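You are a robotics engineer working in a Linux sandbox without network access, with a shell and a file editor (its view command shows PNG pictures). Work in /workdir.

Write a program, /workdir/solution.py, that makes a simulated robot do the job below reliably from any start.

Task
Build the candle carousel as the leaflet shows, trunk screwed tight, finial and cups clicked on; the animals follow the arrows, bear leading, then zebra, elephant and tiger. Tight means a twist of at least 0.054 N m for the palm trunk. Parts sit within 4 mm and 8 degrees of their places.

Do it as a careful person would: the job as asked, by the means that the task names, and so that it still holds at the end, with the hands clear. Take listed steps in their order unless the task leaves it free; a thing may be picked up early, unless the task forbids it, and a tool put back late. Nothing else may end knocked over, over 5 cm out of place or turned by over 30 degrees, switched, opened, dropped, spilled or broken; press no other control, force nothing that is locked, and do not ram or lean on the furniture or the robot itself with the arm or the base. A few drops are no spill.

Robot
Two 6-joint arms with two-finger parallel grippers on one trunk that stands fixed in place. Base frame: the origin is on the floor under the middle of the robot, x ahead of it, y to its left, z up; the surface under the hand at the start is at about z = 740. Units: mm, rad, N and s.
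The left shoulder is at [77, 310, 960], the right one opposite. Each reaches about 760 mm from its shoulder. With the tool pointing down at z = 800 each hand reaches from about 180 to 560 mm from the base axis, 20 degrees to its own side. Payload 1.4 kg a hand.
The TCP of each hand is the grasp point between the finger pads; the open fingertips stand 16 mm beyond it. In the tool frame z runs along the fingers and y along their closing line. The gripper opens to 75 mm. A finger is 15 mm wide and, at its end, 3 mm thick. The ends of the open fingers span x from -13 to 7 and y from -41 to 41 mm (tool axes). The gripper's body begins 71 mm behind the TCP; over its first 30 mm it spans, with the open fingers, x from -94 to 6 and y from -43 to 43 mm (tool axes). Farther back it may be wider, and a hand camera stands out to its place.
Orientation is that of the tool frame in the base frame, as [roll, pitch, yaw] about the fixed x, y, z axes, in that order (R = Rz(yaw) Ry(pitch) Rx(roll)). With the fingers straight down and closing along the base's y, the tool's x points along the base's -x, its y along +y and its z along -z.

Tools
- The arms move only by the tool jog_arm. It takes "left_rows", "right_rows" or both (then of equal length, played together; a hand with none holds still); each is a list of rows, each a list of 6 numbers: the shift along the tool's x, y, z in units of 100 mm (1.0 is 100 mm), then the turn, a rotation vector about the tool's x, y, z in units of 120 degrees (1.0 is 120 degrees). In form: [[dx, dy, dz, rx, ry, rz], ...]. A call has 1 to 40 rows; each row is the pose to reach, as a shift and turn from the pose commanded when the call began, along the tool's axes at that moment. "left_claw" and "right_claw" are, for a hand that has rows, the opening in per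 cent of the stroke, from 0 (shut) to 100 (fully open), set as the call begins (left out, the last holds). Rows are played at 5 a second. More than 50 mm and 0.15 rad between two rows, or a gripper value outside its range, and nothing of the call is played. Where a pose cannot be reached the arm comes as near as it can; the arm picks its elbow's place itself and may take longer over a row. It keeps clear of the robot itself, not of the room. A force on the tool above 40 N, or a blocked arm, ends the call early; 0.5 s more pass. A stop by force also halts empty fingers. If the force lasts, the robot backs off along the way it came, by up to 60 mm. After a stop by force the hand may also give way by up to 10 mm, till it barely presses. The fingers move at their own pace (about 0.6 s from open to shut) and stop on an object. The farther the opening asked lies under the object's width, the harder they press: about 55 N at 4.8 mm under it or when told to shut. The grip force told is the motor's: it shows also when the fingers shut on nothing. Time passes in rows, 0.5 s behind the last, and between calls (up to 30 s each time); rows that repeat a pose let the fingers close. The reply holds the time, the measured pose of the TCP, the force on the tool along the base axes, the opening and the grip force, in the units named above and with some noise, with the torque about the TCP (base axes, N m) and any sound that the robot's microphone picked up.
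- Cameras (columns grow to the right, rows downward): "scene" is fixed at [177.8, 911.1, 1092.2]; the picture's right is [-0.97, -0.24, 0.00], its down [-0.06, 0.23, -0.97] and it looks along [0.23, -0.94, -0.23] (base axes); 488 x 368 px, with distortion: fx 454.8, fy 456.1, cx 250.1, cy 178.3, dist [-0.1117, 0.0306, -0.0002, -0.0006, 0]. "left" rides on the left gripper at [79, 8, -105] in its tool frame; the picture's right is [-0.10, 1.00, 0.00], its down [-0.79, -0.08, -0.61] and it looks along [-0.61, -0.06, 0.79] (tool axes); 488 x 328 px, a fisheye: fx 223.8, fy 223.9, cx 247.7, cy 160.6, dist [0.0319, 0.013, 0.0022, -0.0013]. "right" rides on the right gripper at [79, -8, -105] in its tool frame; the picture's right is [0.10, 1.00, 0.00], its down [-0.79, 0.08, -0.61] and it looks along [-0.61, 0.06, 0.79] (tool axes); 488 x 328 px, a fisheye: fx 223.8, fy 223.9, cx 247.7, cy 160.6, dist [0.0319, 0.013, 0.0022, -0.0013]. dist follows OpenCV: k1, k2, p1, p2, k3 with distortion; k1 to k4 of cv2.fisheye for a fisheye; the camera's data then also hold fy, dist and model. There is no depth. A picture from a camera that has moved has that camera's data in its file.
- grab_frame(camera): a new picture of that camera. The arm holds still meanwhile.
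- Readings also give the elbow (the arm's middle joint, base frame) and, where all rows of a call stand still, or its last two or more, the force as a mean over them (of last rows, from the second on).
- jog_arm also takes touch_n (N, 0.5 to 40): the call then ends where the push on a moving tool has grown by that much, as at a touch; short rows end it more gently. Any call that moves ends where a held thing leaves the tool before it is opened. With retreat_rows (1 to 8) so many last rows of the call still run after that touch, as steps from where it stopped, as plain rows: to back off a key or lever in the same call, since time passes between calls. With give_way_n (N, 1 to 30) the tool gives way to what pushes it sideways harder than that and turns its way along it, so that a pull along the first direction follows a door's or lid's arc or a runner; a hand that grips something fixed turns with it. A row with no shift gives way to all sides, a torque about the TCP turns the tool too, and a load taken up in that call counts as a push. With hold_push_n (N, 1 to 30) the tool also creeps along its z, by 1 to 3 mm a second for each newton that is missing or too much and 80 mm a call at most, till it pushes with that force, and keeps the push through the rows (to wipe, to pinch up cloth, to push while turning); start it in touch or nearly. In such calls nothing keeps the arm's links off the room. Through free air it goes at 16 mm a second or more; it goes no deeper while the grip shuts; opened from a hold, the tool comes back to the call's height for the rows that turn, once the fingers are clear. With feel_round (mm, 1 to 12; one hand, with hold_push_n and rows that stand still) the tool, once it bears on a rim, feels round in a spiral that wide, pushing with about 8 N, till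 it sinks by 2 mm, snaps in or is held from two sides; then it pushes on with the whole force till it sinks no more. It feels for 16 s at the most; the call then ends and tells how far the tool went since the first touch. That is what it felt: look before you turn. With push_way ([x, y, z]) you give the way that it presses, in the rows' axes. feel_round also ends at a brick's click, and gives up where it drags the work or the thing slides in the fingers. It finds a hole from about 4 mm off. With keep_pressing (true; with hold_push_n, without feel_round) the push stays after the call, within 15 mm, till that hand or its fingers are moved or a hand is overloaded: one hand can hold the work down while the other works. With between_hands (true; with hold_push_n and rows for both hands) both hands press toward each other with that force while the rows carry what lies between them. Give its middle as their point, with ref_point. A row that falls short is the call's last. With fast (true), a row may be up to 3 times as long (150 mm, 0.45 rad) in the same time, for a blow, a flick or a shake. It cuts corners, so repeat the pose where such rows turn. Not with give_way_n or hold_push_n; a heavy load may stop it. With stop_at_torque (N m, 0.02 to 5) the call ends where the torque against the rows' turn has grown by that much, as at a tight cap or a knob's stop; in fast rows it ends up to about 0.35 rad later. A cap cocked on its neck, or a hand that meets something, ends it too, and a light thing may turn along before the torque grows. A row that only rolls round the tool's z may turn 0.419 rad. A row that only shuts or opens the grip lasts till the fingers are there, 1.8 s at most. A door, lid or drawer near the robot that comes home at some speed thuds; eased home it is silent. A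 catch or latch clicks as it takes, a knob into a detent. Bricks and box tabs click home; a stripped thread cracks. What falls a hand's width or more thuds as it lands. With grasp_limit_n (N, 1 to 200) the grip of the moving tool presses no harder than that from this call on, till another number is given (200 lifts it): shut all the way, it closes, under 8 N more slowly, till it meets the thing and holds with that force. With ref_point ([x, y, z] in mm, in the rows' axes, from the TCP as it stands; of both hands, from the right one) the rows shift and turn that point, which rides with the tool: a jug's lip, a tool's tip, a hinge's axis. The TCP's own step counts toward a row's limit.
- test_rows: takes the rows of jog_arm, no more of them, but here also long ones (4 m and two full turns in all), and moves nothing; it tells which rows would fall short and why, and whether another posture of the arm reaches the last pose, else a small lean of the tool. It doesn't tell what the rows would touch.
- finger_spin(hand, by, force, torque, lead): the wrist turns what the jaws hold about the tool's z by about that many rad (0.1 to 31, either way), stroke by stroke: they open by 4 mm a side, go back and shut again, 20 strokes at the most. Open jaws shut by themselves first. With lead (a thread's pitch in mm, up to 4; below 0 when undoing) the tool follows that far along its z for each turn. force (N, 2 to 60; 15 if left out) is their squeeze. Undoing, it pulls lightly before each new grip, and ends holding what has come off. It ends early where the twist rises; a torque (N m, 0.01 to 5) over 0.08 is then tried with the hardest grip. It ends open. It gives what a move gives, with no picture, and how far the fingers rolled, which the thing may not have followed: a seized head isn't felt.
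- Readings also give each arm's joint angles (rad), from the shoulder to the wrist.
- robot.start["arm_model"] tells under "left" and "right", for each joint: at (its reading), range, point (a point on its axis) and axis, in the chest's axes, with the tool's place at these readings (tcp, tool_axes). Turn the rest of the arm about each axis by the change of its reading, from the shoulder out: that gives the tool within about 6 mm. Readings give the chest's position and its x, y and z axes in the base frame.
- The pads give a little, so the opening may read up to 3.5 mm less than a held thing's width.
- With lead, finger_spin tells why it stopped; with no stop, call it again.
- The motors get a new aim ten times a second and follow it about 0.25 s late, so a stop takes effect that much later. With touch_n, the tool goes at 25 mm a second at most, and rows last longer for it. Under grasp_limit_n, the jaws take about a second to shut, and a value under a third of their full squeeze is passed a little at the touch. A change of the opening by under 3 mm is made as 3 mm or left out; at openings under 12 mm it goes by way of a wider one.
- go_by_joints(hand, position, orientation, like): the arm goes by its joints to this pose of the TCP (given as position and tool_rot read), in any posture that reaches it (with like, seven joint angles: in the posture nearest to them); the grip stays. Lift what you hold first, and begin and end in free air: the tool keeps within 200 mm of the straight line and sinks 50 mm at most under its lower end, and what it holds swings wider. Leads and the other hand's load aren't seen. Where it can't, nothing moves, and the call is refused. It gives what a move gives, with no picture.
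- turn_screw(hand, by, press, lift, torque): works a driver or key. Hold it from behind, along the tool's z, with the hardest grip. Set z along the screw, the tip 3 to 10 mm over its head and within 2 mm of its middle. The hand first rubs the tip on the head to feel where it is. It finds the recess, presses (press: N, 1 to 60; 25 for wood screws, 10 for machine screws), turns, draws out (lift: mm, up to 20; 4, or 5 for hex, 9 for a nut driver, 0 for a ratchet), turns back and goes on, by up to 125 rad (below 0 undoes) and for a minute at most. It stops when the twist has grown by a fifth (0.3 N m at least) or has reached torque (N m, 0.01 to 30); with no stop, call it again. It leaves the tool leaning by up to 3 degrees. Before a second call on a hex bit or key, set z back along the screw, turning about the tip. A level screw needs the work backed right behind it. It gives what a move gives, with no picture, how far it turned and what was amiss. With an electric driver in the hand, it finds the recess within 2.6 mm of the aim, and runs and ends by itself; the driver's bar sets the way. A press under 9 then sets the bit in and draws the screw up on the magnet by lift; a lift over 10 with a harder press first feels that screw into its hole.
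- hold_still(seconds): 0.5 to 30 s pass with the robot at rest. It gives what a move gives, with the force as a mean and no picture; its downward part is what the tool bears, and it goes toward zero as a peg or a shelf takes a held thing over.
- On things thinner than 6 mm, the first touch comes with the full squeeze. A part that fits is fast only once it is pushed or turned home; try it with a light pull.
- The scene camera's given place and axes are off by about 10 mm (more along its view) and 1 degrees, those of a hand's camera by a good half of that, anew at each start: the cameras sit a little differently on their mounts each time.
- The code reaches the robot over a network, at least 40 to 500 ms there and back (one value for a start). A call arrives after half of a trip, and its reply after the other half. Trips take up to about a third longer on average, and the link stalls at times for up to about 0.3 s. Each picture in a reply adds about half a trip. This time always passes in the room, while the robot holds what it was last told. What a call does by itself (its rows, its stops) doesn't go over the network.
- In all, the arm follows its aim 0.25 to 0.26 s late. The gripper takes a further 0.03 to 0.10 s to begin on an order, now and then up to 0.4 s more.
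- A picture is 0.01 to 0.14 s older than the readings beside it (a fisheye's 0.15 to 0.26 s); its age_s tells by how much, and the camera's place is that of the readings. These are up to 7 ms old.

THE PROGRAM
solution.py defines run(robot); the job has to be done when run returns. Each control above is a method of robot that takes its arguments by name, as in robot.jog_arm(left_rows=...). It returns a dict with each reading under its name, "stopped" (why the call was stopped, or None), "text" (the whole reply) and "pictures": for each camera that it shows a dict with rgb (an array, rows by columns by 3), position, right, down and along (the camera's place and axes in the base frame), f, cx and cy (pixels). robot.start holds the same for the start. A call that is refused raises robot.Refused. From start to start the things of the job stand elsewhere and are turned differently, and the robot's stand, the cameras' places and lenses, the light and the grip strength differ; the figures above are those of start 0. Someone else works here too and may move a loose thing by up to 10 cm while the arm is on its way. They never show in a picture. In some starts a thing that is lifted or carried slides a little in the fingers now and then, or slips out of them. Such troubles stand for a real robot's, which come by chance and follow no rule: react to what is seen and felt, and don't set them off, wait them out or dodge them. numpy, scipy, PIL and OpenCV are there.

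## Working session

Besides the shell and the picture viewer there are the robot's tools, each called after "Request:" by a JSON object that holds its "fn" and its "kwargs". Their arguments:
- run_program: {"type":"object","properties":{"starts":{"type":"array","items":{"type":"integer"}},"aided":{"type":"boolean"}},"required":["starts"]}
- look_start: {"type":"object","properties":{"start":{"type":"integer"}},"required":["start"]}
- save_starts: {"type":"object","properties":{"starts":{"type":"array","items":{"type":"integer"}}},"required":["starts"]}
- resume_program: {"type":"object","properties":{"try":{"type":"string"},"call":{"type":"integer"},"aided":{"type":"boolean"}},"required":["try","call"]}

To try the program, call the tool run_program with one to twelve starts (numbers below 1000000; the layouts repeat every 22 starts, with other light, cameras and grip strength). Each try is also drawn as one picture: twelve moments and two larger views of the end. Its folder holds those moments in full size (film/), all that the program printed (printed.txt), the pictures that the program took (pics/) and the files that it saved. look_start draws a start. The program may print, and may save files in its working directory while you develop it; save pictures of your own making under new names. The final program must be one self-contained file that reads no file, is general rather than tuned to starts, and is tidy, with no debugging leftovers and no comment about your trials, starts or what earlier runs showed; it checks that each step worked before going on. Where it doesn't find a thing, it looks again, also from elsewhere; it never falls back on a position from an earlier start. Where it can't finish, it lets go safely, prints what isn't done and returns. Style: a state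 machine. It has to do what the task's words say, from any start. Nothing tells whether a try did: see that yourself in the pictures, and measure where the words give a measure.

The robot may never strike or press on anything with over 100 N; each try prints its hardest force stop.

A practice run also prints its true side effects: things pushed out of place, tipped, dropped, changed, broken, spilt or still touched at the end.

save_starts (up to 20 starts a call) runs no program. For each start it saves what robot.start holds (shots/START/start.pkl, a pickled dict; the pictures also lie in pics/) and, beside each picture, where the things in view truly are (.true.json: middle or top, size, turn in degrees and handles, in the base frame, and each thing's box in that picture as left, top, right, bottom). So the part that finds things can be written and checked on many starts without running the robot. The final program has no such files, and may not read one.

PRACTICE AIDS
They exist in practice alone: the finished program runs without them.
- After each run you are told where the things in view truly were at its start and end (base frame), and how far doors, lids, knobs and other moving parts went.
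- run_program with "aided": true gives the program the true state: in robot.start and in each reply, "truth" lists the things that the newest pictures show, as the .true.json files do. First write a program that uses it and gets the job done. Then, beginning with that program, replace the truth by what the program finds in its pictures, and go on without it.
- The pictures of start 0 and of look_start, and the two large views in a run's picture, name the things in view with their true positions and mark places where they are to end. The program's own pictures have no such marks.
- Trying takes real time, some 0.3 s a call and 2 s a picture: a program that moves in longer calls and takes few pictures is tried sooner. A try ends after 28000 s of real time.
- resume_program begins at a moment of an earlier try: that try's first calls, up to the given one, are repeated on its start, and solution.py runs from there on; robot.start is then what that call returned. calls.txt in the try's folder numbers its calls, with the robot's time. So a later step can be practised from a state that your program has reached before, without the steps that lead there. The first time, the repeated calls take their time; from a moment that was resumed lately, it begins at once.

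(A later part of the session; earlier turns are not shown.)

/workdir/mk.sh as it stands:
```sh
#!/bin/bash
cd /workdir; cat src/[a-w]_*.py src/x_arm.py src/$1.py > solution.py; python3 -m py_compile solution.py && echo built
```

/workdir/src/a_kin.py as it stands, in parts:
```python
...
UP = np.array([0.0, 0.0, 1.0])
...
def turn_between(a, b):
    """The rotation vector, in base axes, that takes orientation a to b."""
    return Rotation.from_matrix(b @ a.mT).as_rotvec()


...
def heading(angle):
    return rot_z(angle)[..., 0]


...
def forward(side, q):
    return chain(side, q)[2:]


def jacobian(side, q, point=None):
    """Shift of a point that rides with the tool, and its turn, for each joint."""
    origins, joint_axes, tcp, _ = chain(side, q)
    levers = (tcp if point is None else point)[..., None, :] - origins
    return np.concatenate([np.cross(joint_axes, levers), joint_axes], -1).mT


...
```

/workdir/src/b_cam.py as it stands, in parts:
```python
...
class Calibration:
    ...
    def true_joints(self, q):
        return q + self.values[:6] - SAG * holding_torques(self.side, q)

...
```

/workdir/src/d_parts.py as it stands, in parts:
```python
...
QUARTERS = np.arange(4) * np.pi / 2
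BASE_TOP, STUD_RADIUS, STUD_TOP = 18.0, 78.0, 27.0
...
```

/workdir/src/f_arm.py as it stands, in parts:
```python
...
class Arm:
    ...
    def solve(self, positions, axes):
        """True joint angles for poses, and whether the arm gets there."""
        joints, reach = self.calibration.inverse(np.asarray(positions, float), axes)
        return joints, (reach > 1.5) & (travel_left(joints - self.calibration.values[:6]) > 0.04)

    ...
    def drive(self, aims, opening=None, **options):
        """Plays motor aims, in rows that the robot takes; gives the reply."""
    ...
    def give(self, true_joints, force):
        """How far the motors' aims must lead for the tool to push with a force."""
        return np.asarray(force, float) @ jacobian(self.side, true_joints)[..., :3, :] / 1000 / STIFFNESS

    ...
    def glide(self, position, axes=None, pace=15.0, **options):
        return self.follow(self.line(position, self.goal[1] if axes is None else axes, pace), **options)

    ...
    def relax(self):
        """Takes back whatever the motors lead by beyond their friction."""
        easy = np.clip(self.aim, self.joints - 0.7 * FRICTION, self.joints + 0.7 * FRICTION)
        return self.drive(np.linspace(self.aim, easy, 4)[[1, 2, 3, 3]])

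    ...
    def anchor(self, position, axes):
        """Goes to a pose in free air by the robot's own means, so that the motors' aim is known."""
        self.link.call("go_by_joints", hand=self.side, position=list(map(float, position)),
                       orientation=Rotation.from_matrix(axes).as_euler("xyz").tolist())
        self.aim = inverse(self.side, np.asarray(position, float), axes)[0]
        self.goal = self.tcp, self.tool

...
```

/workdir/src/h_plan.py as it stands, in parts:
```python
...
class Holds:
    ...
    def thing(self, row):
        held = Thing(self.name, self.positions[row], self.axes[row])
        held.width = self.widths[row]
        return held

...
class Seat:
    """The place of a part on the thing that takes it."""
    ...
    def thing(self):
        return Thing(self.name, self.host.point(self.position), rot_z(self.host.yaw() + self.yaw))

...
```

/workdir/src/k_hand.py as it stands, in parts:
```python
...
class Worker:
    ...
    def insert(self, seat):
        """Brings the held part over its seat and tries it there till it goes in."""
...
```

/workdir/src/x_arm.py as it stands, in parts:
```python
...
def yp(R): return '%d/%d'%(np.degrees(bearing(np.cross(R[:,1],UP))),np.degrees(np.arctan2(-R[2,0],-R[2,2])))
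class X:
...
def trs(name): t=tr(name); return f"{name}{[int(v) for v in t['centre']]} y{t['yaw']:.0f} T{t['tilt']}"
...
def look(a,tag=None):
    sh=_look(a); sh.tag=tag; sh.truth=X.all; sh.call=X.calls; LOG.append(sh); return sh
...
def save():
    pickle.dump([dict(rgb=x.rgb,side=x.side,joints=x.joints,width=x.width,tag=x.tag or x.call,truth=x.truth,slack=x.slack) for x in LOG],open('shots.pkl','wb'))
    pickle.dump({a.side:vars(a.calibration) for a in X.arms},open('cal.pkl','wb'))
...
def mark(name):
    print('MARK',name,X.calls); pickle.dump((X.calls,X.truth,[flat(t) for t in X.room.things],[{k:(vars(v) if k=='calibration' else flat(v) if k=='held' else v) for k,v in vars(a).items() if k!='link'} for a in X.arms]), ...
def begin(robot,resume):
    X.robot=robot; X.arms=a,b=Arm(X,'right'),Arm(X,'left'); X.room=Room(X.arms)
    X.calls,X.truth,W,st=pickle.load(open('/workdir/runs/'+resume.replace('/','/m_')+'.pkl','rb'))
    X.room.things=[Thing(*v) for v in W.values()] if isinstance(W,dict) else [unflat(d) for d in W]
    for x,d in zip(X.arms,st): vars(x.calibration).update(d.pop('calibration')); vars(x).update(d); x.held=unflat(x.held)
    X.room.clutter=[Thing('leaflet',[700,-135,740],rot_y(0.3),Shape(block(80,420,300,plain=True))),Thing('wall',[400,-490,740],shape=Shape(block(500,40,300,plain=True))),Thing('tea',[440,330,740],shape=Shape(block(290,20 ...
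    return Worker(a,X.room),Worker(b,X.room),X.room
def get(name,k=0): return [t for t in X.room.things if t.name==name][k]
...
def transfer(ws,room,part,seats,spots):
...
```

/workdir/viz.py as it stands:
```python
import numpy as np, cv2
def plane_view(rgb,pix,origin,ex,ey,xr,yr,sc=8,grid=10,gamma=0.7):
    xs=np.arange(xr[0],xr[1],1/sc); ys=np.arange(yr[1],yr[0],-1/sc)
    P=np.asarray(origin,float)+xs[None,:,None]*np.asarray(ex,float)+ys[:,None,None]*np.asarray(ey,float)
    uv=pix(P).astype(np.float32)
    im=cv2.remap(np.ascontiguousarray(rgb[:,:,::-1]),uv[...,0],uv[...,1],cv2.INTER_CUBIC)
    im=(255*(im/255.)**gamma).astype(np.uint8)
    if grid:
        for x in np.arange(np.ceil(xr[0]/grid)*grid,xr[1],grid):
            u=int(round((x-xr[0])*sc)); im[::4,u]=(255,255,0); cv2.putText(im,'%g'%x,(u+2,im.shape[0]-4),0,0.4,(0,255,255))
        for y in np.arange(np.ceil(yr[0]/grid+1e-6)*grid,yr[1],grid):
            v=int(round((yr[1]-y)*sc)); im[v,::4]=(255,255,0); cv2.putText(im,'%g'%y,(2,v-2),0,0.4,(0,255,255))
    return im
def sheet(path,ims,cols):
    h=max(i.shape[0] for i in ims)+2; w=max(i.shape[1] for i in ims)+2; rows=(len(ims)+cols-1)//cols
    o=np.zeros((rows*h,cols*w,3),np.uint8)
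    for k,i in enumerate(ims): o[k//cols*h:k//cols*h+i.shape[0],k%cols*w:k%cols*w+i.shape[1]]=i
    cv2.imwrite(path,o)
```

View /workdir/start0/pics/000_scene.png

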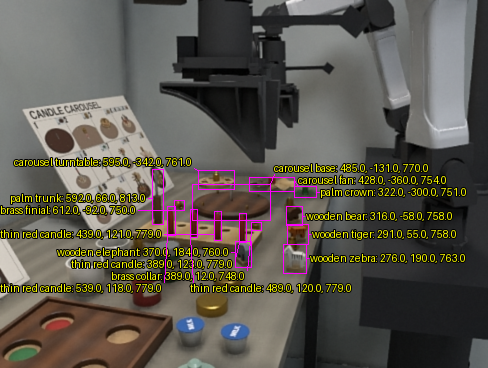

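```bash
cd /workdir; cat src_old1/x_arm.py; cat lib.py; cat tab.py; python3 tab.py; ls runs/030_start32 runs/030_start32/film; cat runs/030_start32/printed.txt
```

```text
import pickle,time,os
np.set_printoptions(precision=1,suppress=True,linewidth=190)
LOG=[]
def extra(r):
    return [l for l in r['text'].split('\n') if not l.startswith(('t:','left_','right_','chest','right joints allow','left joints allow'))]
def ori(y=0,p=0,r=0): return tool_axes(*np.radians([y,p,r]))
class X:
    robot=None; truth={}; calls=0; W={}; all=None
    @staticmethod
    def call(name,**kw):
        r=getattr(X.robot,name)(**kw); X.calls+=1
        for t in r.get('truth') or []: X.truth[t['name']]=t
        X.all=r.get('truth')
        if 't' in r:
            X.last=r
            for a in X.arms: a.read(r)
            ex=[l for l in extra(r) if 'sound' in l.lower() or 'reach' in l or 'click' in l]
            if r['stopped'] or ex: print('   [%d %s]'%(X.calls,name),r['stopped'],ex)
        return r
call=X.call
def tr(name): return [t for n,t in X.truth.items() if name in n][0]
def trs(name): t=tr(name); return f"{name}{[int(v) for v in t['centre']]} y{t['yaw']:.0f} T{t['tilt']}"
def look(a,tag=None):
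    sh=a.look(); sh.tag=tag; sh.truth=X.all; LOG.append(sh); return sh
def save():
    pickle.dump([dict(rgb=x.rgb,side=x.side,joints=x.joints,width=x.width,tag=x.tag,truth=x.truth,slack=x.slack) for x in LOG],open('shots.pkl','wb'))
    pickle.dump({a.side:vars(a.calibration) for a in X.arms},open('cal.pkl','wb'))
def mark(name):
    print('MARK',name,X.calls); pickle.dump((X.calls,X.truth,{k:(t.name,t.position,t.axes) for k,t in X.W.items()},[{k:(vars(v) if k=='calibration' else v) for k,v in vars(a).items() if k!='link'} for a in X.arms]),open('m_'+name+'.pkl','wb'))
VIEWS=[(290,330,960,0,-12,0),(420,330,950,0,0,0),(560,320,950,0,22,0),(520,200,960,20,30,-25),(400,230,950,80,5,0),(300,130,950,30,-5,0),(430,110,960,25,8,20),(560,100,960,20,42,0),(420,170,950,-30,18,-15),(370,170,960,-70,5,10),(330,270,1000,0,30,25),(300,20,1000,35,25,-20),(400,0,980,60,35,0),(340,230,1060,10,8,0),(470,260,1090,0,35,0)]
def truth_things(T):
    o=[]
    for t in T:
        n=t['name'].split()[-1]; R=rot_z(np.radians(t['yaw'])); th=Thing(n,[0,0,0],R)
        c=th.shape.box.mean(0)
        if n in('bear','zebra','elephant','tiger'): x=th.shape.solids[1].outline[:,0]; c[0]=(x.min()+x.max())/2
        th.position=np.array(t['centre'])-R@c
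        if not t['tilt']: th.position[2]=t['foot_top_z'][0]
        th.tilt=t['tilt']; o.append(th)
    C=sorted([t for t in o if t.name=='candle'],key=lambda t:t.position[0])
    if len(C)==4 and all(abs(t.position[2]-748)<1 for t in C):
        R=rot_z(bearing(C[3].position-C[0].position)); r=Thing('rack',np.mean([t.position for t in C],0)-R@RACK_CANDLES.mean(0),R); r.tilt=0; o.append(r)
    return o
def best_shots(S,t,n=6):
    p=t.middle(); o=[s for s in S if in_view(s,p[None])[0]]; o.sort(key=lambda s:norm(s.place-p)); return o[:n]
def begin(robot,resume=None):
    X.robot=robot; X.arms=a,b=Arm(X,'right'),Arm(X,'left')
    if resume:
        X.calls,X.truth,W,st=pickle.load(open('/workdir/runs/'+resume.replace('/','/m_')+'.pkl','rb'))
        X.W={k:Thing(*v) for k,v in W.items()}
        for x,d in zip(X.arms,st): vars(x.calibration).update(d.pop('calibration')); vars(x).update(d)
        return a,b
    for t in robot.start['truth']: X.truth[t['name']]=t
    for x in X.arms: x.read(robot.start)
    b.swing([280,430,1000],ori())
    for x,sg in ((a,1),(b,-1)):
        for px,y,z,yaw,pitch,roll in VIEWS:
            try: x.swing([px,-sg*y,z],ori(sg*yaw,pitch,sg*roll)); look(x,'cal')
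            except Trouble as e: print(e)
        x.swing([300,-sg*300,980],ori(0,10))
    C=[a.calibration,b.calibration]; calibrate(LOG,C)
    T={(t['name'],tuple(t['centre'])):t for s in LOG for t in s.truth or []}; TT=truth_things(T.values())
    for it in range(2):
        X.W={}
        for t in TT:
            f=t if t.tilt else fit(t,best_shots(LOG,t,10),doubt(3,0.05,0.3 if it else 3),[r for r in TT if r.name=='rack' and r is not t])
            X.W[t.name+(str(sum(k.startswith(t.name) for k in X.W)) if t.name in('cup','candle') else '')]=f
        if not it: print('level',level(LOG,C,np.array([t.position for t in X.W.values() if t.name in('collar','crown','fan','bear','tiger','zebra','elephant')]))*[1,1e3,1e3])
    call('hold_still',seconds=0.5); mark('cal')
    return a,b
def az(a,p): return np.degrees(bearing(np.array(p)-SHOULDER[a.side]))
def at(p,R,g=(0,0,8)): return np.array(p,float)-R@np.array(g,float)
def rise(a,z=900): a.glide([*a.goal[0][:2],z],pace=30,learn=False)
def others(k): return [t for n,t in X.W.items() if n!=k and norm(t.position-X.W[k].position)<200]
def inspect(a,k,R,h,spots=((0,0,60),(-45,35,45),(-45,-35,45)),prior=None,p=None):
    t=X.W[k]; S=[]; f=unit(-R[:,0]*[-1,-1,0]); f=np.cross(UP,R[:,1]); f=-unit(f); l=np.cross(UP,f)
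    for d in spots:
        a.swing((t.point([0,0,h]) if p is None else p)+f*d[0]+l*d[1]+UP*d[2],R); S.append(look(a,k))
    n=fit(t,S,doubt(2,0.03,0.4) if prior is None else prior,others(k)); print('inspect',k,n.position,'moved',n.position-t.position,'match %.2f'%n.match,'yaw %.1f'%np.degrees(n.yaw()),trs(t.name)); X.W[k]=n; return n
def held(a): k,p,R=a.held; return Thing(X.W[k].name,a.tcp+a.tool@p,a.tool@R)
def check(a,tag='',prior=None,update=False):
    s=look(a,'hand'); k,p,R=a.held; t=Thing(X.W[k].name,s.tcp+s.tool@p,s.tool@R); n=fit(t,[s],doubt(0.6,0.01,0.8,0.02) if prior is None else prior)
    print('  in hand',tag,'w',a.width,'shift',n.position-t.position,'tilt',np.degrees(turn_between(t.axes,n.axes)),'match %.2f'%n.match)
    if update and n.match>0.45: a.held=k,(n.position-s.tcp)@s.tool,s.tool.T@n.axes
    return s,n
def pick(a,k,R,h,w,f=200,g=(0,0,6),top=900,spots=None):
    t=X.W[k]; p=at(t.point([0,0,h]),R,g); a.swing([*p[:2],top],R,opening=w); t=inspect(a,k,R,h) if spots is None else inspect(a,k,R,h,spots); p=at(t.point([0,0,h]),R,g)
    a.glide(p+[0,0,35],R); a.glide(p+[0,0,12]); e0=a.tcp-a.goal[0]; a.glide(p); e1=a.tcp-p; e=a.settle(0.6)
    a.grip(0,f); d=(t.position-a.tcp)@a.tool; y=(t.point([0,0,h])-a.tcp)@a.tool[:,1]; d[1]-=y; a.held=k,d,a.tool.T@t.axes
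    print('picked',k,'err',e0,e1,e,'w',a.width,'after',a.tcp-p,'y %.1f'%y); a.glide(p+[0,0,30]); check(a,'lifted',update=True); rise(a,top)
def hand_for(a,p,R):
    return np.array(p,float)-R@a.held[1]
def sweep(a,p,R,offs,depth=8,above=3,names=()):
    t=hand_for(a,p,R)
    for o in offs:
        q=t+[o[0],o[1],0]; a.glide(q+[0,0,above+10],R); a.glide(q+[0,0,above+4]); a.glide(q+[0,0,above]); e1=a.tcp-a.goal[0]; a.settle(0.4,3); p0=a.tcp.copy(); f0=a.force.copy()
        a.glide(q-[0,0,depth],pace=3,learn=False)
        print(o,'first',e1,'from',p0-t,'to',a.tcp-t,'F',a.force-f0,'w',a.width,*[trs(n) for n in names])
        a.glide([*a.tcp[:2],t[2]+above+6],pace=8,learn=False)
def feel(a,force=8,width=5,rows=3,**kw):
    t0=X.last['t']; r=a.drive([a.aim]*rows,hold_push_n=force,feel_round=width,push_way=(forward(a.side,a.aim)[1].T@-UP).tolist(),**kw); print('     feel %.1fs'%(r['t']-t0),extra(r)); return r
def anchor(a):
    r=X.last; call('go_by_joints',hand=a.side,position=r[a.side+'_position'],orientation=r[a.side+'_tool_rot'],like=a.read_joints)
    a.aim=inverse(a.side,np.array(r[a.side+'_position']),Rotation.from_euler('xyz',r[a.side+'_tool_rot']).as_matrix())[0]
def recover(a,up=20):
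    a.aim=a.joints.copy(); a.goal=a.tcp.copy(),a.goal[1]; a.drive(a.spaced([a.solve(a.tcp+[0,0,up*k/3],a.tool) for k in (1,2,3)])); anchor(a)

def release(a,w,up=40):
    k=a.held[0]; X.W[k]=held(a); a.aim=np.clip(a.aim,a.joints-FRICTION,a.joints+FRICTION); a.grip(w); a.held=None; a.glide(a.tcp+[0,0,up],learn=False); print('released',trs(X.W[k].name))
def peck(a,t,R,depth=9,need=4.5,offs=((0,0),(0,0),(2,0),(-2,0),(0,2),(0,-2)),first=20,names=()):
    for o in offs:
        q=t+[*o,0]; a.glide(q+[0,0,first],R); a.glide(q+[0,0,3],pace=8); e=a.settle(0.9,2); p0=a.tcp.copy(); f0=a.force
        a.glide(q-[0,0,depth],pace=4,learn=False); print('  peck',o,'from',p0-t,'to',a.tcp-t,'F',a.force-f0,'w',a.width,*[trs(n) for n in names]); first=12
        if a.tcp[2]-t[2]<-need: return True
def sink(a,z,pace=10):
    a.glide([*a.tcp[:2],z],pace=pace,learn=False); print('  sink',a.tcp-a.goal[0],'F',a.force)
def pocket(T,k,z=DISC_TOP): return Thing('bear',T.point(POCKET_RADIUS*heading(k*np.pi/2)+[0,0,z]),T.axes@rot_z((k+1)*np.pi/2))
def fit_tt(a,S,turn_z=0.1):
    T=X.W['turntable']; n=fit(T,S,doubt(1,turn_z,0.4),[X.W[k] for k in('bear','zebra','elephant','tiger')]+([held(a)] if a.held else [])); X.W['turntable']=n; print('tt',n.position,'%.1f'%np.degrees(n.yaw()),'%.2f'%n.match,trs('turntable')); return n
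def give(a,q,F): return jacobian(a.side,q)[:3].T@np.array([0,0,-F])/1000/STIFFNESS
def arc(a,centre,angle,dz=0,step=0.1,F=0,**kw):
    p0,R0=a.goal; n=int(np.ceil(abs(angle)/step)); P=[(centre+rot_z(angle*k/n)@(p0-centre)+[0,0,dz*k/n],rot_z(angle*k/n)@R0) for k in range(1,n+1)]
    qs=np.array([a.solve(*x) for x in P]); way=np.sign(np.diff(np.vstack([a.joints,qs]),axis=0)); qs=qs+way*FRICTION*0.6+[give(a,q,F) for q in qs]; a.goal=P[-1]
    if F: qs=[a.aim+give(a,a.joints,F)*k for k in(.3,.6,1)]+list(qs)
    aims=a.spaced(qs); return a.drive(aims+aims[-1:],**kw)

def relax(a): a.drive(a.spaced([a.joints+(a.aim-a.joints)*k for k in (.6,.3,0,0)]))
def lying(name,middle,head,tilt=85):
    R=rot_z(head)@rot_y(np.radians(tilt)); return Thing(name,np.array(middle,float)-R@SHAPES[name].box.mean(0),R)
def rel(): return wrap(tr('trunk')['yaw']-tr('turntable')['yaw'],360)
import pickle,sys,numpy as np,cv2
exec(''.join(open('/workdir/src/'+f).read() for f in sorted(f for f in __import__('os').listdir('/workdir/src') if f[0]<'x' and f.endswith('.py'))))
from viz import *
import json,glob
np.set_printoptions(precision=2,suppress=True,linewidth=190)
def load(run):
    d=pickle.load(open(f'/workdir/runs/{run}/shots.pkl','rb')); c=pickle.load(open(f'/workdir/runs/{run}/cal.pkl','rb'))
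    cals={}
    for s in SIDES:
        cals[s]=Calibration(s); v=c[s].get('values',np.zeros(15)); cals[s].values[:len(v)]=v
    lens={}
    for s in SIDES:
        j=json.load(open((sorted(glob.glob(f'/workdir/runs/{run}/pics/*_{s}.json'))+[f'/workdir/start0/pics/000_{s}.json'])[0]))
        j['rgb']=d[0]['rgb']; lens[s]=Lens(j)
    o=[]
    for x in d:
        sh=Shot(x['rgb'],lens[x['side']],cals[x['side']],x['joints'],x['width']); sh.slack=x['slack']; sh.locate(); sh.tag=x['tag']; sh.truth=x['truth']; o.append(sh)
    return o,cals

SC=np.r_[[1e3]*6,1,1,1,[1e3]*3,1,1,1,1e3,1e3]
def load_old(run):
    L=pickle.load(open('/workdir/runs/'+run+'/log.pkl','rb')); cal={s:Calibration(s) for s in SIDES}; shots=[]; play={s:0 for s in SIDES}; lastq={}
    for r in L:
        if 'cmd' in r:
            s=r['cmd'][0]; q0=(1 if s=='right' else -1)*r[s+'_joint angles'][0]; w=r[s+'_width']
            play[s]=np.clip(play[s]-(q0-lastq.get(s,q0)),-PLAY,PLAY); lastq[s]=q0
        elif r['tag'] in('cal','claw'):
            s=list(r['pictures'])[0]; p=r['pictures'][s]; q=joints_of_picture(s,p); q[0]+=play[s]
            shots.append(Shot(p['rgb'],Lens(p),cal[s],q,w)); shots[-1].truth=r.get('truth'); shots[-1].tag=r['tag']
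    return shots,cal

def overlay(s,things,half=None,px=380,others=(),dots=True):
    t=things[0]; half=half or norm(np.ptp(t.shape.box,axis=0))*0.55; p=t.middle(); sc=px/2/half
    d=unit(p-s.place); ex=unit(np.cross(d,UP)); ey=np.cross(ex,d)
    im=plane_view(s.rgb,s.pixels,p,ex,ey,(-half,half),(-half,half),sc,0)
    for t in things if dots else []:
        P,_=visible_edges(s,t,[o for o in list(things)+list(others) if o is not t]); v=P-s.place; Q=s.place+v*(norm(p-s.place)/(v@d))[:,None]-p
        for u,w in zip((Q@ex+half)*sc,(half-Q@ey)*sc): cv2.circle(im,(int(u*8),int(w*8)),6,(255,255,0),-1,cv2.LINE_AA,3)
    return im
def truth_things(T):
    o=[]
    for t in T:
        n=t['name'].split()[-1]; R=rot_z(np.radians(t['yaw'])); th=Thing(n,[0,0,0],R)
        c=th.shape.box.mean(0)
        if n in('bear','zebra','elephant','tiger'): x=th.shape.solids[1].outline[:,0]; c[0]=(x.min()+x.max())/2
        th.position=np.array(t['centre'])-R@c
        if not t['tilt']: th.position[2]=t['foot_top_z'][0]
        th.tilt=t['tilt']; o.append(th)
    C=sorted([t for t in o if t.name=='candle'],key=lambda t:t.position[0])
    if len(C)==4 and all(abs(t.position[2]-748)<1 for t in C):
        R=rot_z(bearing(C[3].position-C[0].position)); r=Thing('rack',np.mean([t.position for t in C],0)-R@RACK_CANDLES.mean(0),R); r.tilt=0; o.append(r)
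    return o
def all_truth(S):
    T={}
    for s in S:
        for t in s.truth or []: T[(t['name'],tuple(t['centre']))]=t
    return list(T.values())
def best_shots(S,t,n=6):
    p=t.middle(); o=[s for s in S if in_view(s,p[None])[0]]; o.sort(key=lambda s:norm(s.place-p)); return o[:n]
def load_cal(run,upto=None):
    import os
    f=f'/workdir/runs/{run}/d{upto}.pkl'; S,c=load(run); n=upto or sum(s.tag=='cal' for s in S)
    if os.path.exists(f):
        v,sl=pickle.load(open(f,'rb'))
        for s in SIDES: c[s].values=v[s]
        for s,x in zip(S,sl): s.slack=x
    else:
        for s in S: s.slack=np.zeros(6); s.locate()
        calibrate(S[:n],[c['right'],c['left']]); pickle.dump(({s:c[s].values for s in SIDES},[s.slack for s in S]),open(f,'wb'))
    for s in S: s.locate(); s.covered=hand_mask(s,3)
    return S,c
import json,pickle,numpy as np
def truth(s):
    th={}
    for c in ['scene','right','left']:
        for t in json.load(open(f'shots/{s}/pics/000_{c}.true.json'))['things']:
            th[(t['name'],tuple(t['centre']))]=t
    return [th[k] for k in sorted(th)]
if __name__=='__main__':
  for s in range(26):
    d=pickle.load(open(f'shots/{s}/start.pkl','rb'))
    o=[]
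    for t in truth(s):
        n=t['name'].split()[-1][:5]
        if n=='candl' and any(x.startswith('candl') for x in o): continue
        o.append(f"{n}({t['centre'][0]:.0f},{t['centre'][1]:.0f},{t['yaw']:.0f}"+(f",T{t['tilt']}" if t['tilt'] else '')+")")
    print(s,'z',truth(s)[0]['foot_top_z'][0],'chest',d['chest position'],'L',d['left_position'],'R',d['right_position'],'\n   ',' '.join(o))
0 z 740.0 chest [0.1, 0.1, 960.1] L [275.0, 447.0, 1009.3] R [344.0, -195.7, 959.1] 
    colla(389,12,-13) finia(612,-92,63,T85) cup(636,-19,72) base(485,-131,-91) fan(428,-360,100) turnt(595,-342,123) crown(322,-300,98) trunk(592,66,88) candl(389,123,88) bear(316,-58,-130) eleph(370,184,131) tiger(291,55,34) zebra(276,190,2)
1 z 740.0 chest [0.1, 0.0, 960.1] L [275.9, 446.3, 957.7] R [341.4, -197.0, 958.8] 
    colla(387,-69,5) finia(443,177,121,T85) cup(744,87,102) base(533,-115,-90) fan(483,-344,92) turnt(649,-323,143) crown(356,-275,81) trunk(648,60,90) candl(443,110,90) bear(372,-135,81) eleph(391,-5,88) tiger(705,-144,-90) zebra(366,-197,148)
2 z 740.0 chest [-0.2, -0.1, 960.1] L [297.9, 405.1, 993.0] R [294.5, -262.7, 959.0] 
    colla(446,-347,-161) finia(679,58,130,T85) cup(358,-17,1,T18) base(524,-205,-91) fan(406,-462,91) turnt(586,-382,99) crown(346,-344,108) trunk(598,-40,90) candl(393,10,90) bear(572,93,107) eleph(371,100,-180) tiger(307,-84,-169) zebra(331,-252,70)
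3 z 740.0 chest [-0.0, 0.0, 960.1] L [291.1, 419.1, 1000.6] R [330.4, -220.8, 992.7] 
    colla(350,-154,176) finia(659,106,-18,T85) cup(384,-41,-65) base(562,-134,-179) fan(478,-410,100) turnt(627,-386,-66) crown(346,-383,-70) trunk(648,10,90) candl(443,60,90) bear(399,-275,110) eleph(342,52,-77) tiger(438,146,133) zebra(423,-130,58)
4 z 740.0 chest [0.1, 0.1, 959.8] L [276.3, 443.3, 1008.7] R [375.4, -191.8, 958.1] 
    colla(556,-255,-131) finia(728,-174,-75,T85) cup(375,-76,101) cup(567,195,-99) base(573,-123,-89) fan(530,-362,95) turnt(686,-362,-77) crown(421,-227,-97) candl(451,117,86) bear(384,103,-11) eleph(385,-14,-113) tiger(454,182,82) zebra(420,-338,133)
5 z 740.0 chest [0.0, -0.1, 960.1] L [276.2, 440.1, 1003.0] R [301.9, -141.4, 959.0] 
    colla(330,-66,66) finia(542,21,170,T85) cup(442,192,-74) base(533,-115,-90) fan(489,-347,93) turnt(639,-297,-78) crown(376,-209,-180) trunk(648,60,90) candl(443,110,90) bear(388,-145,34) eleph(348,158,-55) tiger(393,-49,99) zebra(321,30,88)
6 z 740.0 chest [-0.2, 0.0, 960.1] L [281.4, 434.8, 958.1] R [328.6, -219.3, 959.1] 
    colla(349,-45,-84) finia(554,50,82,T85) cup(271,14,96) base(483,-115,-90) fan(423,-355,105) turnt(570,-316,-75) crown(309,-167,-123) trunk(586,62,91) candl(381,110,91) bear(307,75,-154) eleph(296,-66,102) tiger(500,192,-96) zebra(299,-418,20)
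7 z 740.0 chest [-0.1, -0.1, 960.0] L [278.3, 438.2, 986.1] R [350.8, -181.4, 959.0] 
    colla(605,-174,-50) finia(606,-49,92,T85) cup(393,60,90) base(461,-80,-88) fan(423,-350,93) turnt(572,-299,-71) crown(291,-158,122) trunk(598,60,90) candl(393,110,90) bear(305,41,84) eleph(292,167,45) tiger(296,-366,-29) zebra(388,-234,5)
8 z 740.0 chest [-0.1, -0.0, 959.9] L [274.8, 448.2, 958.1] R [333.0, -212.5, 959.0] 
    colla(294,-89,34) finia(279,-27,-153,T85) cup(724,111,60) base(433,-115,-90) fan(362,-360,94) turnt(532,-309,-76) crown(271,-259,110) trunk(551,64,92) candl(345,107,92) bear(518,172,-119) eleph(614,178,120) tiger(291,67,83) zebra(239,199,-63)
9 z 740.0 chest [0.1, -0.1, 960.2] L [296.8, 400.2, 958.5] R [319.4, -296.5, 959.1] 
    colla(664,-122,-54) finia(613,148,43,T85) cup(572,91,157) base(533,-165,-90) fan(472,-437,175) turnt(638,-370,-100) crown(371,-256,-151) trunk(619,-16,93) candl(412,21,93) bear(454,151,20) eleph(353,-122,122) tiger(353,-391,90) zebra(443,94,65)
10 z 740.0 chest [-0.1, -0.0, 960.0] L [278.7, 436.9, 993.5] R [299.5, -147.8, 1012.9] 
    colla(355,-245,118) finia(492,175,9,T85) cup(603,105,-146) base(433,-115,-90) fan(407,-352,95) turnt(556,-384,95) crown(284,-294,97) trunk(517,36,84) candl(318,106,84) bear(292,-47,-60) eleph(629,183,52) tiger(368,178,9) zebra(260,-157,68)
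11 z 740.0 chest [-0.1, 0.1, 960.0] L [265.6, 72.0, 1003.7] R [292.4, -161.7, 1023.8] 
    colla(255,-140,24) finia(209,21,-90,T85) cup(318,166,-1) base(383,-165,-90) fan(329,-386,96) turnt(488,-352,-73) crown(197,-339,-97) trunk(486,15,87) candl(284,75,87) bear(227,-218,101) eleph(508,139,2) tiger(199,-57,139) zebra(208,102,157)
12 z 740.0 chest [0.1, 0.1, 960.1] L [314.9, 117.5, 958.8] R [355.7, -220.4, 958.6] 
    colla(302,-280,-171) finia(419,105,143,T85) cup(379,162,-157) base(472,-147,-91) fan(320,-392,97) turnt(527,-372,-73) crown(296,-153,-147) trunk(548,7,94) candl(340,43,94) bear(251,52,25) eleph(264,201,90) tiger(424,-350,81) zebra(233,-52,95)
13 z 740.0 chest [0.1, -0.1, 960.2] L [297.4, 402.8, 957.1] R [355.8, -273.1, 959.1] 
    colla(655,-261,137) finia(558,57,-81,T85) cup(339,-269,-49) base(483,-215,-90) fan(428,-460,100) turnt(572,-413,-79) crown(319,-362,115) trunk(515,-71,86) candl(314,-6,86) bear(289,135,-121) eleph(654,-5,97) tiger(305,-493,-70) zebra(418,-347,103)
14 z 740.0 chest [0.1, 0.2, 960.0] L [313.0, 356.6, 956.9] R [273.8, -283.4, 958.6] 
    colla(301,-138,44) finia(663,23,144,T85) cup(625,-278,-122) base(483,-215,-90) fan(456,-446,110) turnt(617,-386,-180) crown(324,-335,113) trunk(541,-66,80) candl(347,17,80) bear(418,80,-163) eleph(351,-206,67) tiger(477,90,107) zebra(342,-451,-79)
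15 z 740.0 chest [0.1, 0.0, 960.0] L [273.0, 443.9, 956.8] R [338.4, -203.4, 959.0] 
    colla(232,-42,-82) finia(557,-93,-19,T85) cup(371,209,-111) base(433,-115,-90) fan(326,-343,172) turnt(493,-322,178) crown(254,-206,-166) trunk(539,57,93) candl(332,97,93) bear(292,-93,159) eleph(261,75,-72) tiger(299,-26,132) zebra(228,-137,168)
16 z 740.0 chest [-0.0, 0.0, 960.2] L [293.5, 408.7, 957.6] R [283.7, -176.0, 1022.2] 
    colla(335,-381,-83) finia(662,-50,55,T85) cup(351,17,31) base(533,-115,-90) fan(487,-336,91) turnt(621,-296,-78) crown(366,-254,105) trunk(664,60,89) candl(460,115,89) bear(682,-14,175) eleph(331,-170,143) tiger(451,193,84) zebra(374,-50,-8)
17 z 740.0 chest [-0.1, -0.1, 960.1] L [287.8, 423.7, 990.5] R [320.1, -231.8, 960.1] 
    colla(682,-417,32) finia(683,148,140,T85) cup(619,194,33) base(584,-91,-86) fan(473,-371,100) turnt(638,-328,-95) crown(381,-262,105) trunk(648,60,90) candl(443,110,90) bear(427,-182,130) eleph(353,57,84) tiger(330,6,-21) zebra(418,-46,-87)
18 z 740.0 chest [-0.1, 0.0, 960.0] L [289.3, 422.7, 958.5] R [329.2, -217.7, 1004.1] 
    colla(357,48,80) cup(273,-14,-162) cup(339,108,163) base(417,-148,172) fan(429,-405,97) turnt(602,-379,-60) crown(291,-318,81) trunk(612,6,87) candl(410,66,87) bear(335,-13,-1) eleph(385,158,177) tiger(282,-173,-88) zebra(477,-294,-10)
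19 z 740.0 chest [0.2, -0.0, 960.1] L [320.4, 98.1, 960.0] R [301.9, -141.3, 1006.9] 
    colla(359,-59,-89) finia(670,144,2,T85) cup(430,149,-72) base(555,-116,167) fan(498,-338,84) turnt(661,-323,17) crown(375,-270,113) trunk(635,44,92) candl(428,87,92) bear(314,173,-93) eleph(363,76,8) tiger(357,8,125) zebra(397,200,31)
20 z 740.0 chest [-0.0, -0.0, 959.9] L [314.9, 115.6, 959.6] R [301.9, -140.2, 960.0] 
    colla(359,-178,130) finia(689,72,158,T85) cup(405,-101,94) base(567,-124,-1) fan(472,-407,95) turnt(626,-300,175) crown(341,-382,63) trunk(636,14,89) candl(432,68,89) bear(413,135,27) eleph(342,129,-18) tiger(542,149,-120) zebra(346,66,47)
21 z 740.0 chest [-0.1, -0.1, 960.0] L [287.1, 422.8, 957.7] R [287.1, -171.2, 1028.1] 
    colla(338,-84,179) finia(681,-175,-70,T85) cup(586,147,-46) base(531,-160,-88) fan(486,-402,90) turnt(639,-346,-76) crown(332,-327,33) trunk(628,-12,84) candl(429,58,84) bear(525,122,-18) eleph(452,148,45) tiger(363,-150,114) zebra(318,-225,88)
22 z 740.0 chest [-0.1, 0.0, 959.9] L [271.8, 447.1, 957.5] R [311.4, -123.0, 959.3] 
    colla(389,12,-13) finia(612,-92,63,T85) cup(636,-19,72) base(485,-131,-91) fan(428,-360,100) turnt(595,-342,123) crown(322,-300,98) trunk(592,66,88) candl(389,123,88) bear(316,-58,-130) eleph(370,184,131) tiger(291,55,34) zebra(276,190,2)
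23 z 740.0 chest [0.1, 0.1, 960.0] L [277.9, 444.3, 1015.6] R [349.2, -183.7, 958.7] 
    colla(387,-69,5) finia(443,177,121,T85) cup(744,87,102) base(533,-115,-90) fan(483,-344,92) turnt(649,-323,143) crown(356,-275,81) trunk(648,60,90) candl(443,110,90) bear(372,-135,81) eleph(391,-5,88) tiger(705,-144,-90) zebra(366,-197,148)
24 z 740.0 chest [-0.0, -0.0, 960.1] L [298.3, 403.5, 958.3] R [329.7, -217.6, 958.9] 
    colla(446,-347,-161) finia(679,58,130,T85) cup(358,-17,1,T18) base(524,-205,-91) fan(406,-462,91) turnt(586,-382,99) crown(346,-344,108) trunk(598,-40,90) candl(393,10,90) bear(572,93,107) eleph(371,100,-180) tiger(307,-84,-169) zebra(331,-252,70)
25 z 740.0 chest [-0.1, -0.0, 959.9] L [292.0, 419.7, 999.1] R [342.1, -202.4, 959.6] 
    colla(350,-154,176) finia(659,106,-18,T85) cup(384,-41,-65) base(562,-134,-179) fan(478,-410,100) turnt(627,-386,-66) crown(346,-383,-70) trunk(648,10,90) candl(443,60,90) bear(399,-275,110) eleph(342,52,-77) tiger(438,146,133) zebra(423,-130,58)
runs/030_start32:
cal.pkl
calls.txt
film
film.png
m_again.pkl
pics
printed.txt
shots.pkl
solution.py

runs/030_start32/film:
00_902s.png
01_902s.png
02_902s.png
03_950s.png
04_950s.png
05_950s.png
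06_950s.png
07_950s.png
08_950s.png
09_961s.png
10_961s.png
11_961s.png
8 [ -2.1  43.3  44.8 168.    6.5   1.4] [-1.8  2.1 -3.5] [ 1.3 -2.   7.8] base[432, -115, 770] y-90 T0
   [657 jog_arm] stopped in row 4 (left hand): the arm was blocked; the commanded pose is now the measured one [] None
11 [ -1.1  60.8  59.  240.4   7.9   2.8] [ 0.5 -0.3  0.8] [-0.1  0.7 -0.7]
[ 0.2 -0.1  0.5] [-0.3 -0.3  0.5]
MARK again 660
10 956.4 [ 1.3 -1.2 -1.7] [-6.1  7.7 11.2] base[433, -116, 770] y-90 T0 ['stops so far: 7']
15 958.5 [ 2.3 -2.4 -3.7] [-8.9 10.4 16.1] base[433, -116, 770] y-90 T0 ['stops so far: 7']
20 960.7 [ 3.3 -4.1 -4.3] [-11.6  12.6  19.5] base[433, -116, 770] y-90 T0 ['stops so far: 7']
```

View /workdir/runs/030_start32/film.png

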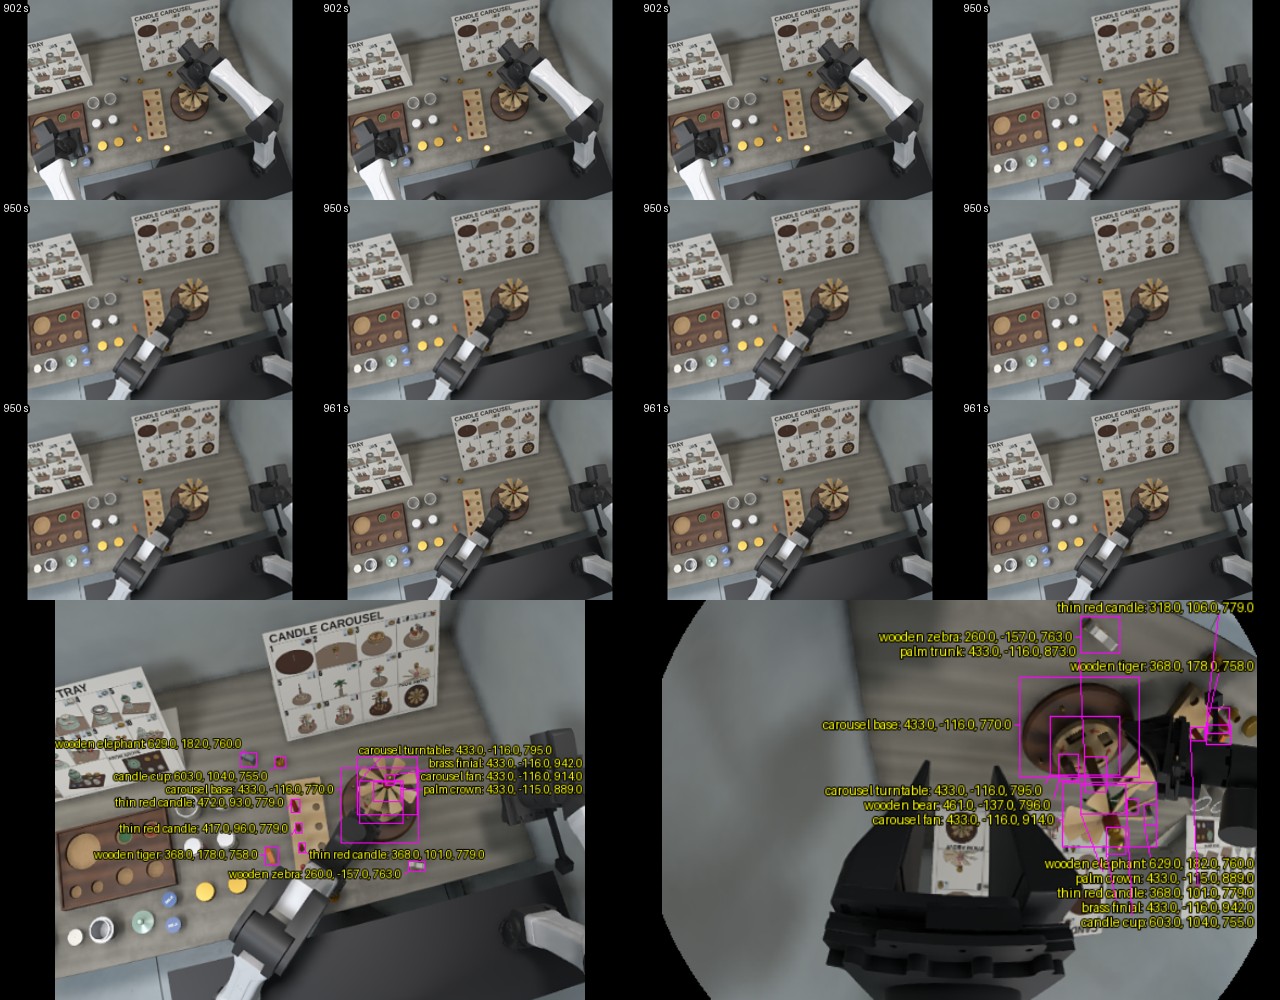

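```bash
cd /workdir; cat src/x_e23.py; cat runs/029_start32/printed.txt; cat viz.py; cat prof.py; ls v | head -80
```

```text
def cups(): return [(t['centre'],t['yaw'],t['tilt']) for t in X.all or [] if 'cup' in t['name']]
def run(robot):
    try:
        ws=begin(robot,'028_start32/pressed'); room=ws[2]; R,L=ws[:2]; B=get('base'); park(R)
        get('fan').shape=Shape(tube(11,3.3,28),rod(66,13,plain=True),pin(3,38,28,1))
        seats=[Seat('cup',B,STUD_RADIUS*heading(a+np.pi/4)+[0,0,BASE_TOP]) for a in QUARTERS]
        w,seat=transfer(ws,room,get('cup',1),seats,np.array([[300,-60],[330,-270],[450,-300],[492,175.]])); a=w.arm; mark('held')
        p=w.insert(seat); print(yp(a.tool),seat.thing().position,cups()); mark('in')
        a.glide(p,learn=False); p=a.tcp.copy(); q=a.true_joints.copy(); base=a.aim.copy(); fix=np.zeros(6); axes=a.tool
        for F in (3,6,9,12,15,18,21,24):
            g=a.give(q,-F*UP)
            if abs(g).max()>0.24: break
            r=a.drive(np.r_[np.linspace(a.aim,base+fix+g,3)[1:],[base+fix+g]]); print(F,'%.2f'%abs(g).max(),a.tcp-p,np.degrees(turn_between(axes,a.tool)),a.force,trs('base'))
            fix-=0.7*np.linalg.solve(jacobian(a.side,q),np.r_[(a.tcp-p)*[1,1,0],0,0,0])
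            if r.get('heard'): break
        a.look(); print(cups()); a.relax(); mark('pressed')
    finally: save()
plan cup 4.3 left 0/50 [17.6  0.  25.8] seat 0.9s
  624 refit cup [602.3 -55.2 739.7] moved [-0.7  0.8 -0.3] 0.71
  628 picked cup [ 0.2 -0.  -0.3] 16.00 [ 0.6 -0.8  0.1]
  630 in hand 16.00 [-0.3  0.6 -0.3] [0.9 1.1 0. ] 0.62
MARK held 630
  636 refit base [ 430.9 -115.7  740.2] moved [-2.2 -1.7 -0.1] 0.52
  636 in hand 16.00 [-0.3  1.  -0.2] [ 1.8  0.6 -0. ] 0.65
  640 peck [0. 0. 0.] [0.4 0.1 0.3] to [ 1.3 -0.4 -3.5] [-3.1  4.3  6.8]
  642 refit base [ 431.6 -115.4  740.2] moved [0.7 0.3 0. ] 0.53
  642 in hand 15.60 [-0.1  0.4 -0. ] [ 0.5  0.3 -0. ] 0.70
  648 peck [0. 0. 0.] [ 0.4  0.  -1.2] to [ 0.2 -0.8 -8.4] [-0.3  1.8  1.4]
-50/53 [376.6 -60.  758.2] [([603.0, 104.0, 755.0], -146.0, 0)]
MARK in 648
3 0.06 [-0.1  1.4 -1.5] [ 0.   0.3 -0. ] [-0.6 -0.4  4.1] base[432, -115, 770] y-90 T0
6 0.11 [-0.   1.8 -2.4] [0.2 0.4 0.1] [0.6 0.4 6.2] base[432, -115, 770] y-90 T0
9 0.17 [-1.4  1.8 -3.3] [0.5 0.6 0. ] [-0.5  0.1  7.1] base[432, -115, 770] y-90 T0
12 0.22 [-2.4  2.3 -4.6] [ 0.7  1.  -0. ] [ 0.4 -0.7 11.1] base[432, -115, 770] y-90 T0
[([603.0, 104.0, 755.0], -146.0, 0)]
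MARK pressed 655
import numpy as np, cv2
def plane_view(rgb,pix,origin,ex,ey,xr,yr,sc=8,grid=10,gamma=0.7):
    xs=np.arange(xr[0],xr[1],1/sc); ys=np.arange(yr[1],yr[0],-1/sc)
    P=np.asarray(origin,float)+xs[None,:,None]*np.asarray(ex,float)+ys[:,None,None]*np.asarray(ey,float)
    uv=pix(P).astype(np.float32)
    im=cv2.remap(np.ascontiguousarray(rgb[:,:,::-1]),uv[...,0],uv[...,1],cv2.INTER_CUBIC)
    im=(255*(im/255.)**gamma).astype(np.uint8)
    if grid:
        for x in np.arange(np.ceil(xr[0]/grid)*grid,xr[1],grid):
            u=int(round((x-xr[0])*sc)); im[::4,u]=(255,255,0); cv2.putText(im,'%g'%x,(u+2,im.shape[0]-4),0,0.4,(0,255,255))
        for y in np.arange(np.ceil(yr[0]/grid+1e-6)*grid,yr[1],grid):
            v=int(round((yr[1]-y)*sc)); im[v,::4]=(255,255,0); cv2.putText(im,'%g'%y,(2,v-2),0,0.4,(0,255,255))
    return im
def sheet(path,ims,cols):
    h=max(i.shape[0] for i in ims)+2; w=max(i.shape[1] for i in ims)+2; rows=(len(ims)+cols-1)//cols
    o=np.zeros((rows*h,cols*w,3),np.uint8)
    for k,i in enumerate(ims): o[k//cols*h:k//cols*h+i.shape[0],k%cols*w:k%cols*w+i.shape[1]]=i
    cv2.imwrite(path,o)
from lib import *
def grad(s):
    if not hasattr(s,'G'):
        L=np.log(s.rgb.astype(np.float32)+25)@TONES.T; L=cv2.GaussianBlur(L,(0,0),0.6); s.G=np.dstack([cv2.Sobel(L,-1,1,0,ksize=1)/2,cv2.Sobel(L,-1,0,1,ksize=1)/2])
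    return s.G
def circ(S,t,rs,zs,n=120,self_hide=True):
    A=np.arange(n)*2*np.pi/n; H=np.stack([np.cos(A),np.sin(A),0*A],1); acc=np.zeros((len(zs),len(rs))); cnt=acc+1e-3
    P=t.point((rs[None,:,None,None]*H+zs[:,None,None,None]*UP).reshape(-1,3)); T=np.tile(np.cross(UP,H)@t.axes.T,(len(zs)*len(rs),1))
    for s in S:
        u=s.pixels(P); d=s.pixels(P+T*0.1)-u; w=np.minimum(norm(d)*10,3); d=unit(d); ok=in_view(s,P)
        g=sample(grad(s)[...,:3],u.reshape(-1,n,2)).reshape(-1,3)*d[:,1:]-sample(grad(s)[...,3:],u.reshape(-1,n,2)).reshape(-1,3)*d[:,:1]
        g=ndimage.uniform_filter1d(g.reshape(-1,n,3),5,axis=1,mode='wrap'); g=norm(g).ravel(); g=g/(g+0.07)
        acc+=(g*ok*w).reshape(len(zs),len(rs),n).sum(2); cnt+=(ok*w).reshape(len(zs),len(rs),n).sum(2)
    return acc/cnt
def show(M,rs,zs,sc=20,grid=2,outline=None):
    st=rs[1]-rs[0]; im=cv2.resize(M[::-1],None,fx=sc*st,fy=sc*st,interpolation=cv2.INTER_CUBIC); im=cv2.applyColorMap(np.uint8(np.clip((im-M.min())/np.ptp(M),0,1)**1.5*255),cv2.COLORMAP_INFERNO)
    X=lambda r:int((r-rs[0]+st/2)*sc); Y=lambda z:int((zs[-1]-z+st/2)*sc)
    for r in np.arange(np.ceil(rs[0]/grid)*grid,rs[-1],grid): im[::5,X(r)]=255; cv2.putText(im,'%g'%r,(X(r)+2,im.shape[0]-3),0,.4,(255,255,0))
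    for z in np.arange(np.ceil(zs[0]/grid)*grid,zs[-1],grid): im[Y(z),::5]=255; cv2.putText(im,'%g'%z,(1,Y(z)-2),0,.4,(255,255,0))
    for o in outline or []: cv2.polylines(im,[np.array([(X(r),Y(z)) for r,z in o])],True,(0,255,0),1)
    return im
def levelled(run,n,m):
    S,c=load_cal(run,n); S=S[:m]; TT=truth_things(all_truth(S)); TT=[t for t in TT if not t.tilt]
    F=[fit(fit(t,best_shots(S,t,10),doubt(3,0.05,3)),best_shots(S,t,10),doubt(1,0.02,1)) for t in TT if t.name in('collar','crown','fan','bear','tiger','zebra','elephant')]
    level(S,[c['right'],c['left']],np.array([f.position for f in F])); return S,TT
a.png
b.png
c.png
t.png
```

```bash
cd /workdir; cat > src/x_e25.py <<'EOF'
def cups(): return [(t['centre'],t['foot_top_z'],t['yaw'],t['tilt']) for t in X.all or [] if 'cup' in t['name']]
def run(robot):
    try:
        ws=begin(robot,'014_start32/cal'); room=ws[2]; R,L=ws[:2]; B=get('base')
        for w in (R,L): w.arm.anchor(*forward(w.arm.side,w.arm.joints))
        print([(t.name,t.position) for t in room.things])
        seats=[Seat('cup',B,STUD_RADIUS*heading(a+np.pi/4)+[0,0,BASE_TOP]) for a in QUARTERS]
        w,seat=transfer(ws,room,get('cup',0),seats,np.array([[300,-60],[330,-270],[450,-300],[492,175.]])); a=w.arm; mark('held')
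        p=w.insert(seat); print(yp(a.tool),seat.thing().position,cups()); mark('in')
        a.glide(p,learn=False); p=a.tcp.copy(); q=a.true_joints.copy(); base=a.aim.copy(); fix=np.zeros(6); axes=a.tool
        for F in (3,6,9,12,15,18,21,24,28,32,36):
            g=a.give(q,-F*UP)
            if abs(g).max()>0.3: break
            r=a.drive(np.r_[np.linspace(a.aim,base+fix+g,3)[1:],[base+fix+g]]); print(F,'%.2f'%abs(g).max(),a.tcp-p,np.degrees(turn_between(axes,a.tool)),a.force,trs('base'),cups())
            fix-=0.7*np.linalg.solve(jacobian(a.side,q),np.r_[(a.tcp-p)*[1,1,0],0,0,0])
            if r.get('heard'): break
        a.look(); print(cups()); a.relax(); mark('pressed')
    finally: save()
EOF
./mk.sh x_e25
```

```text
built
```

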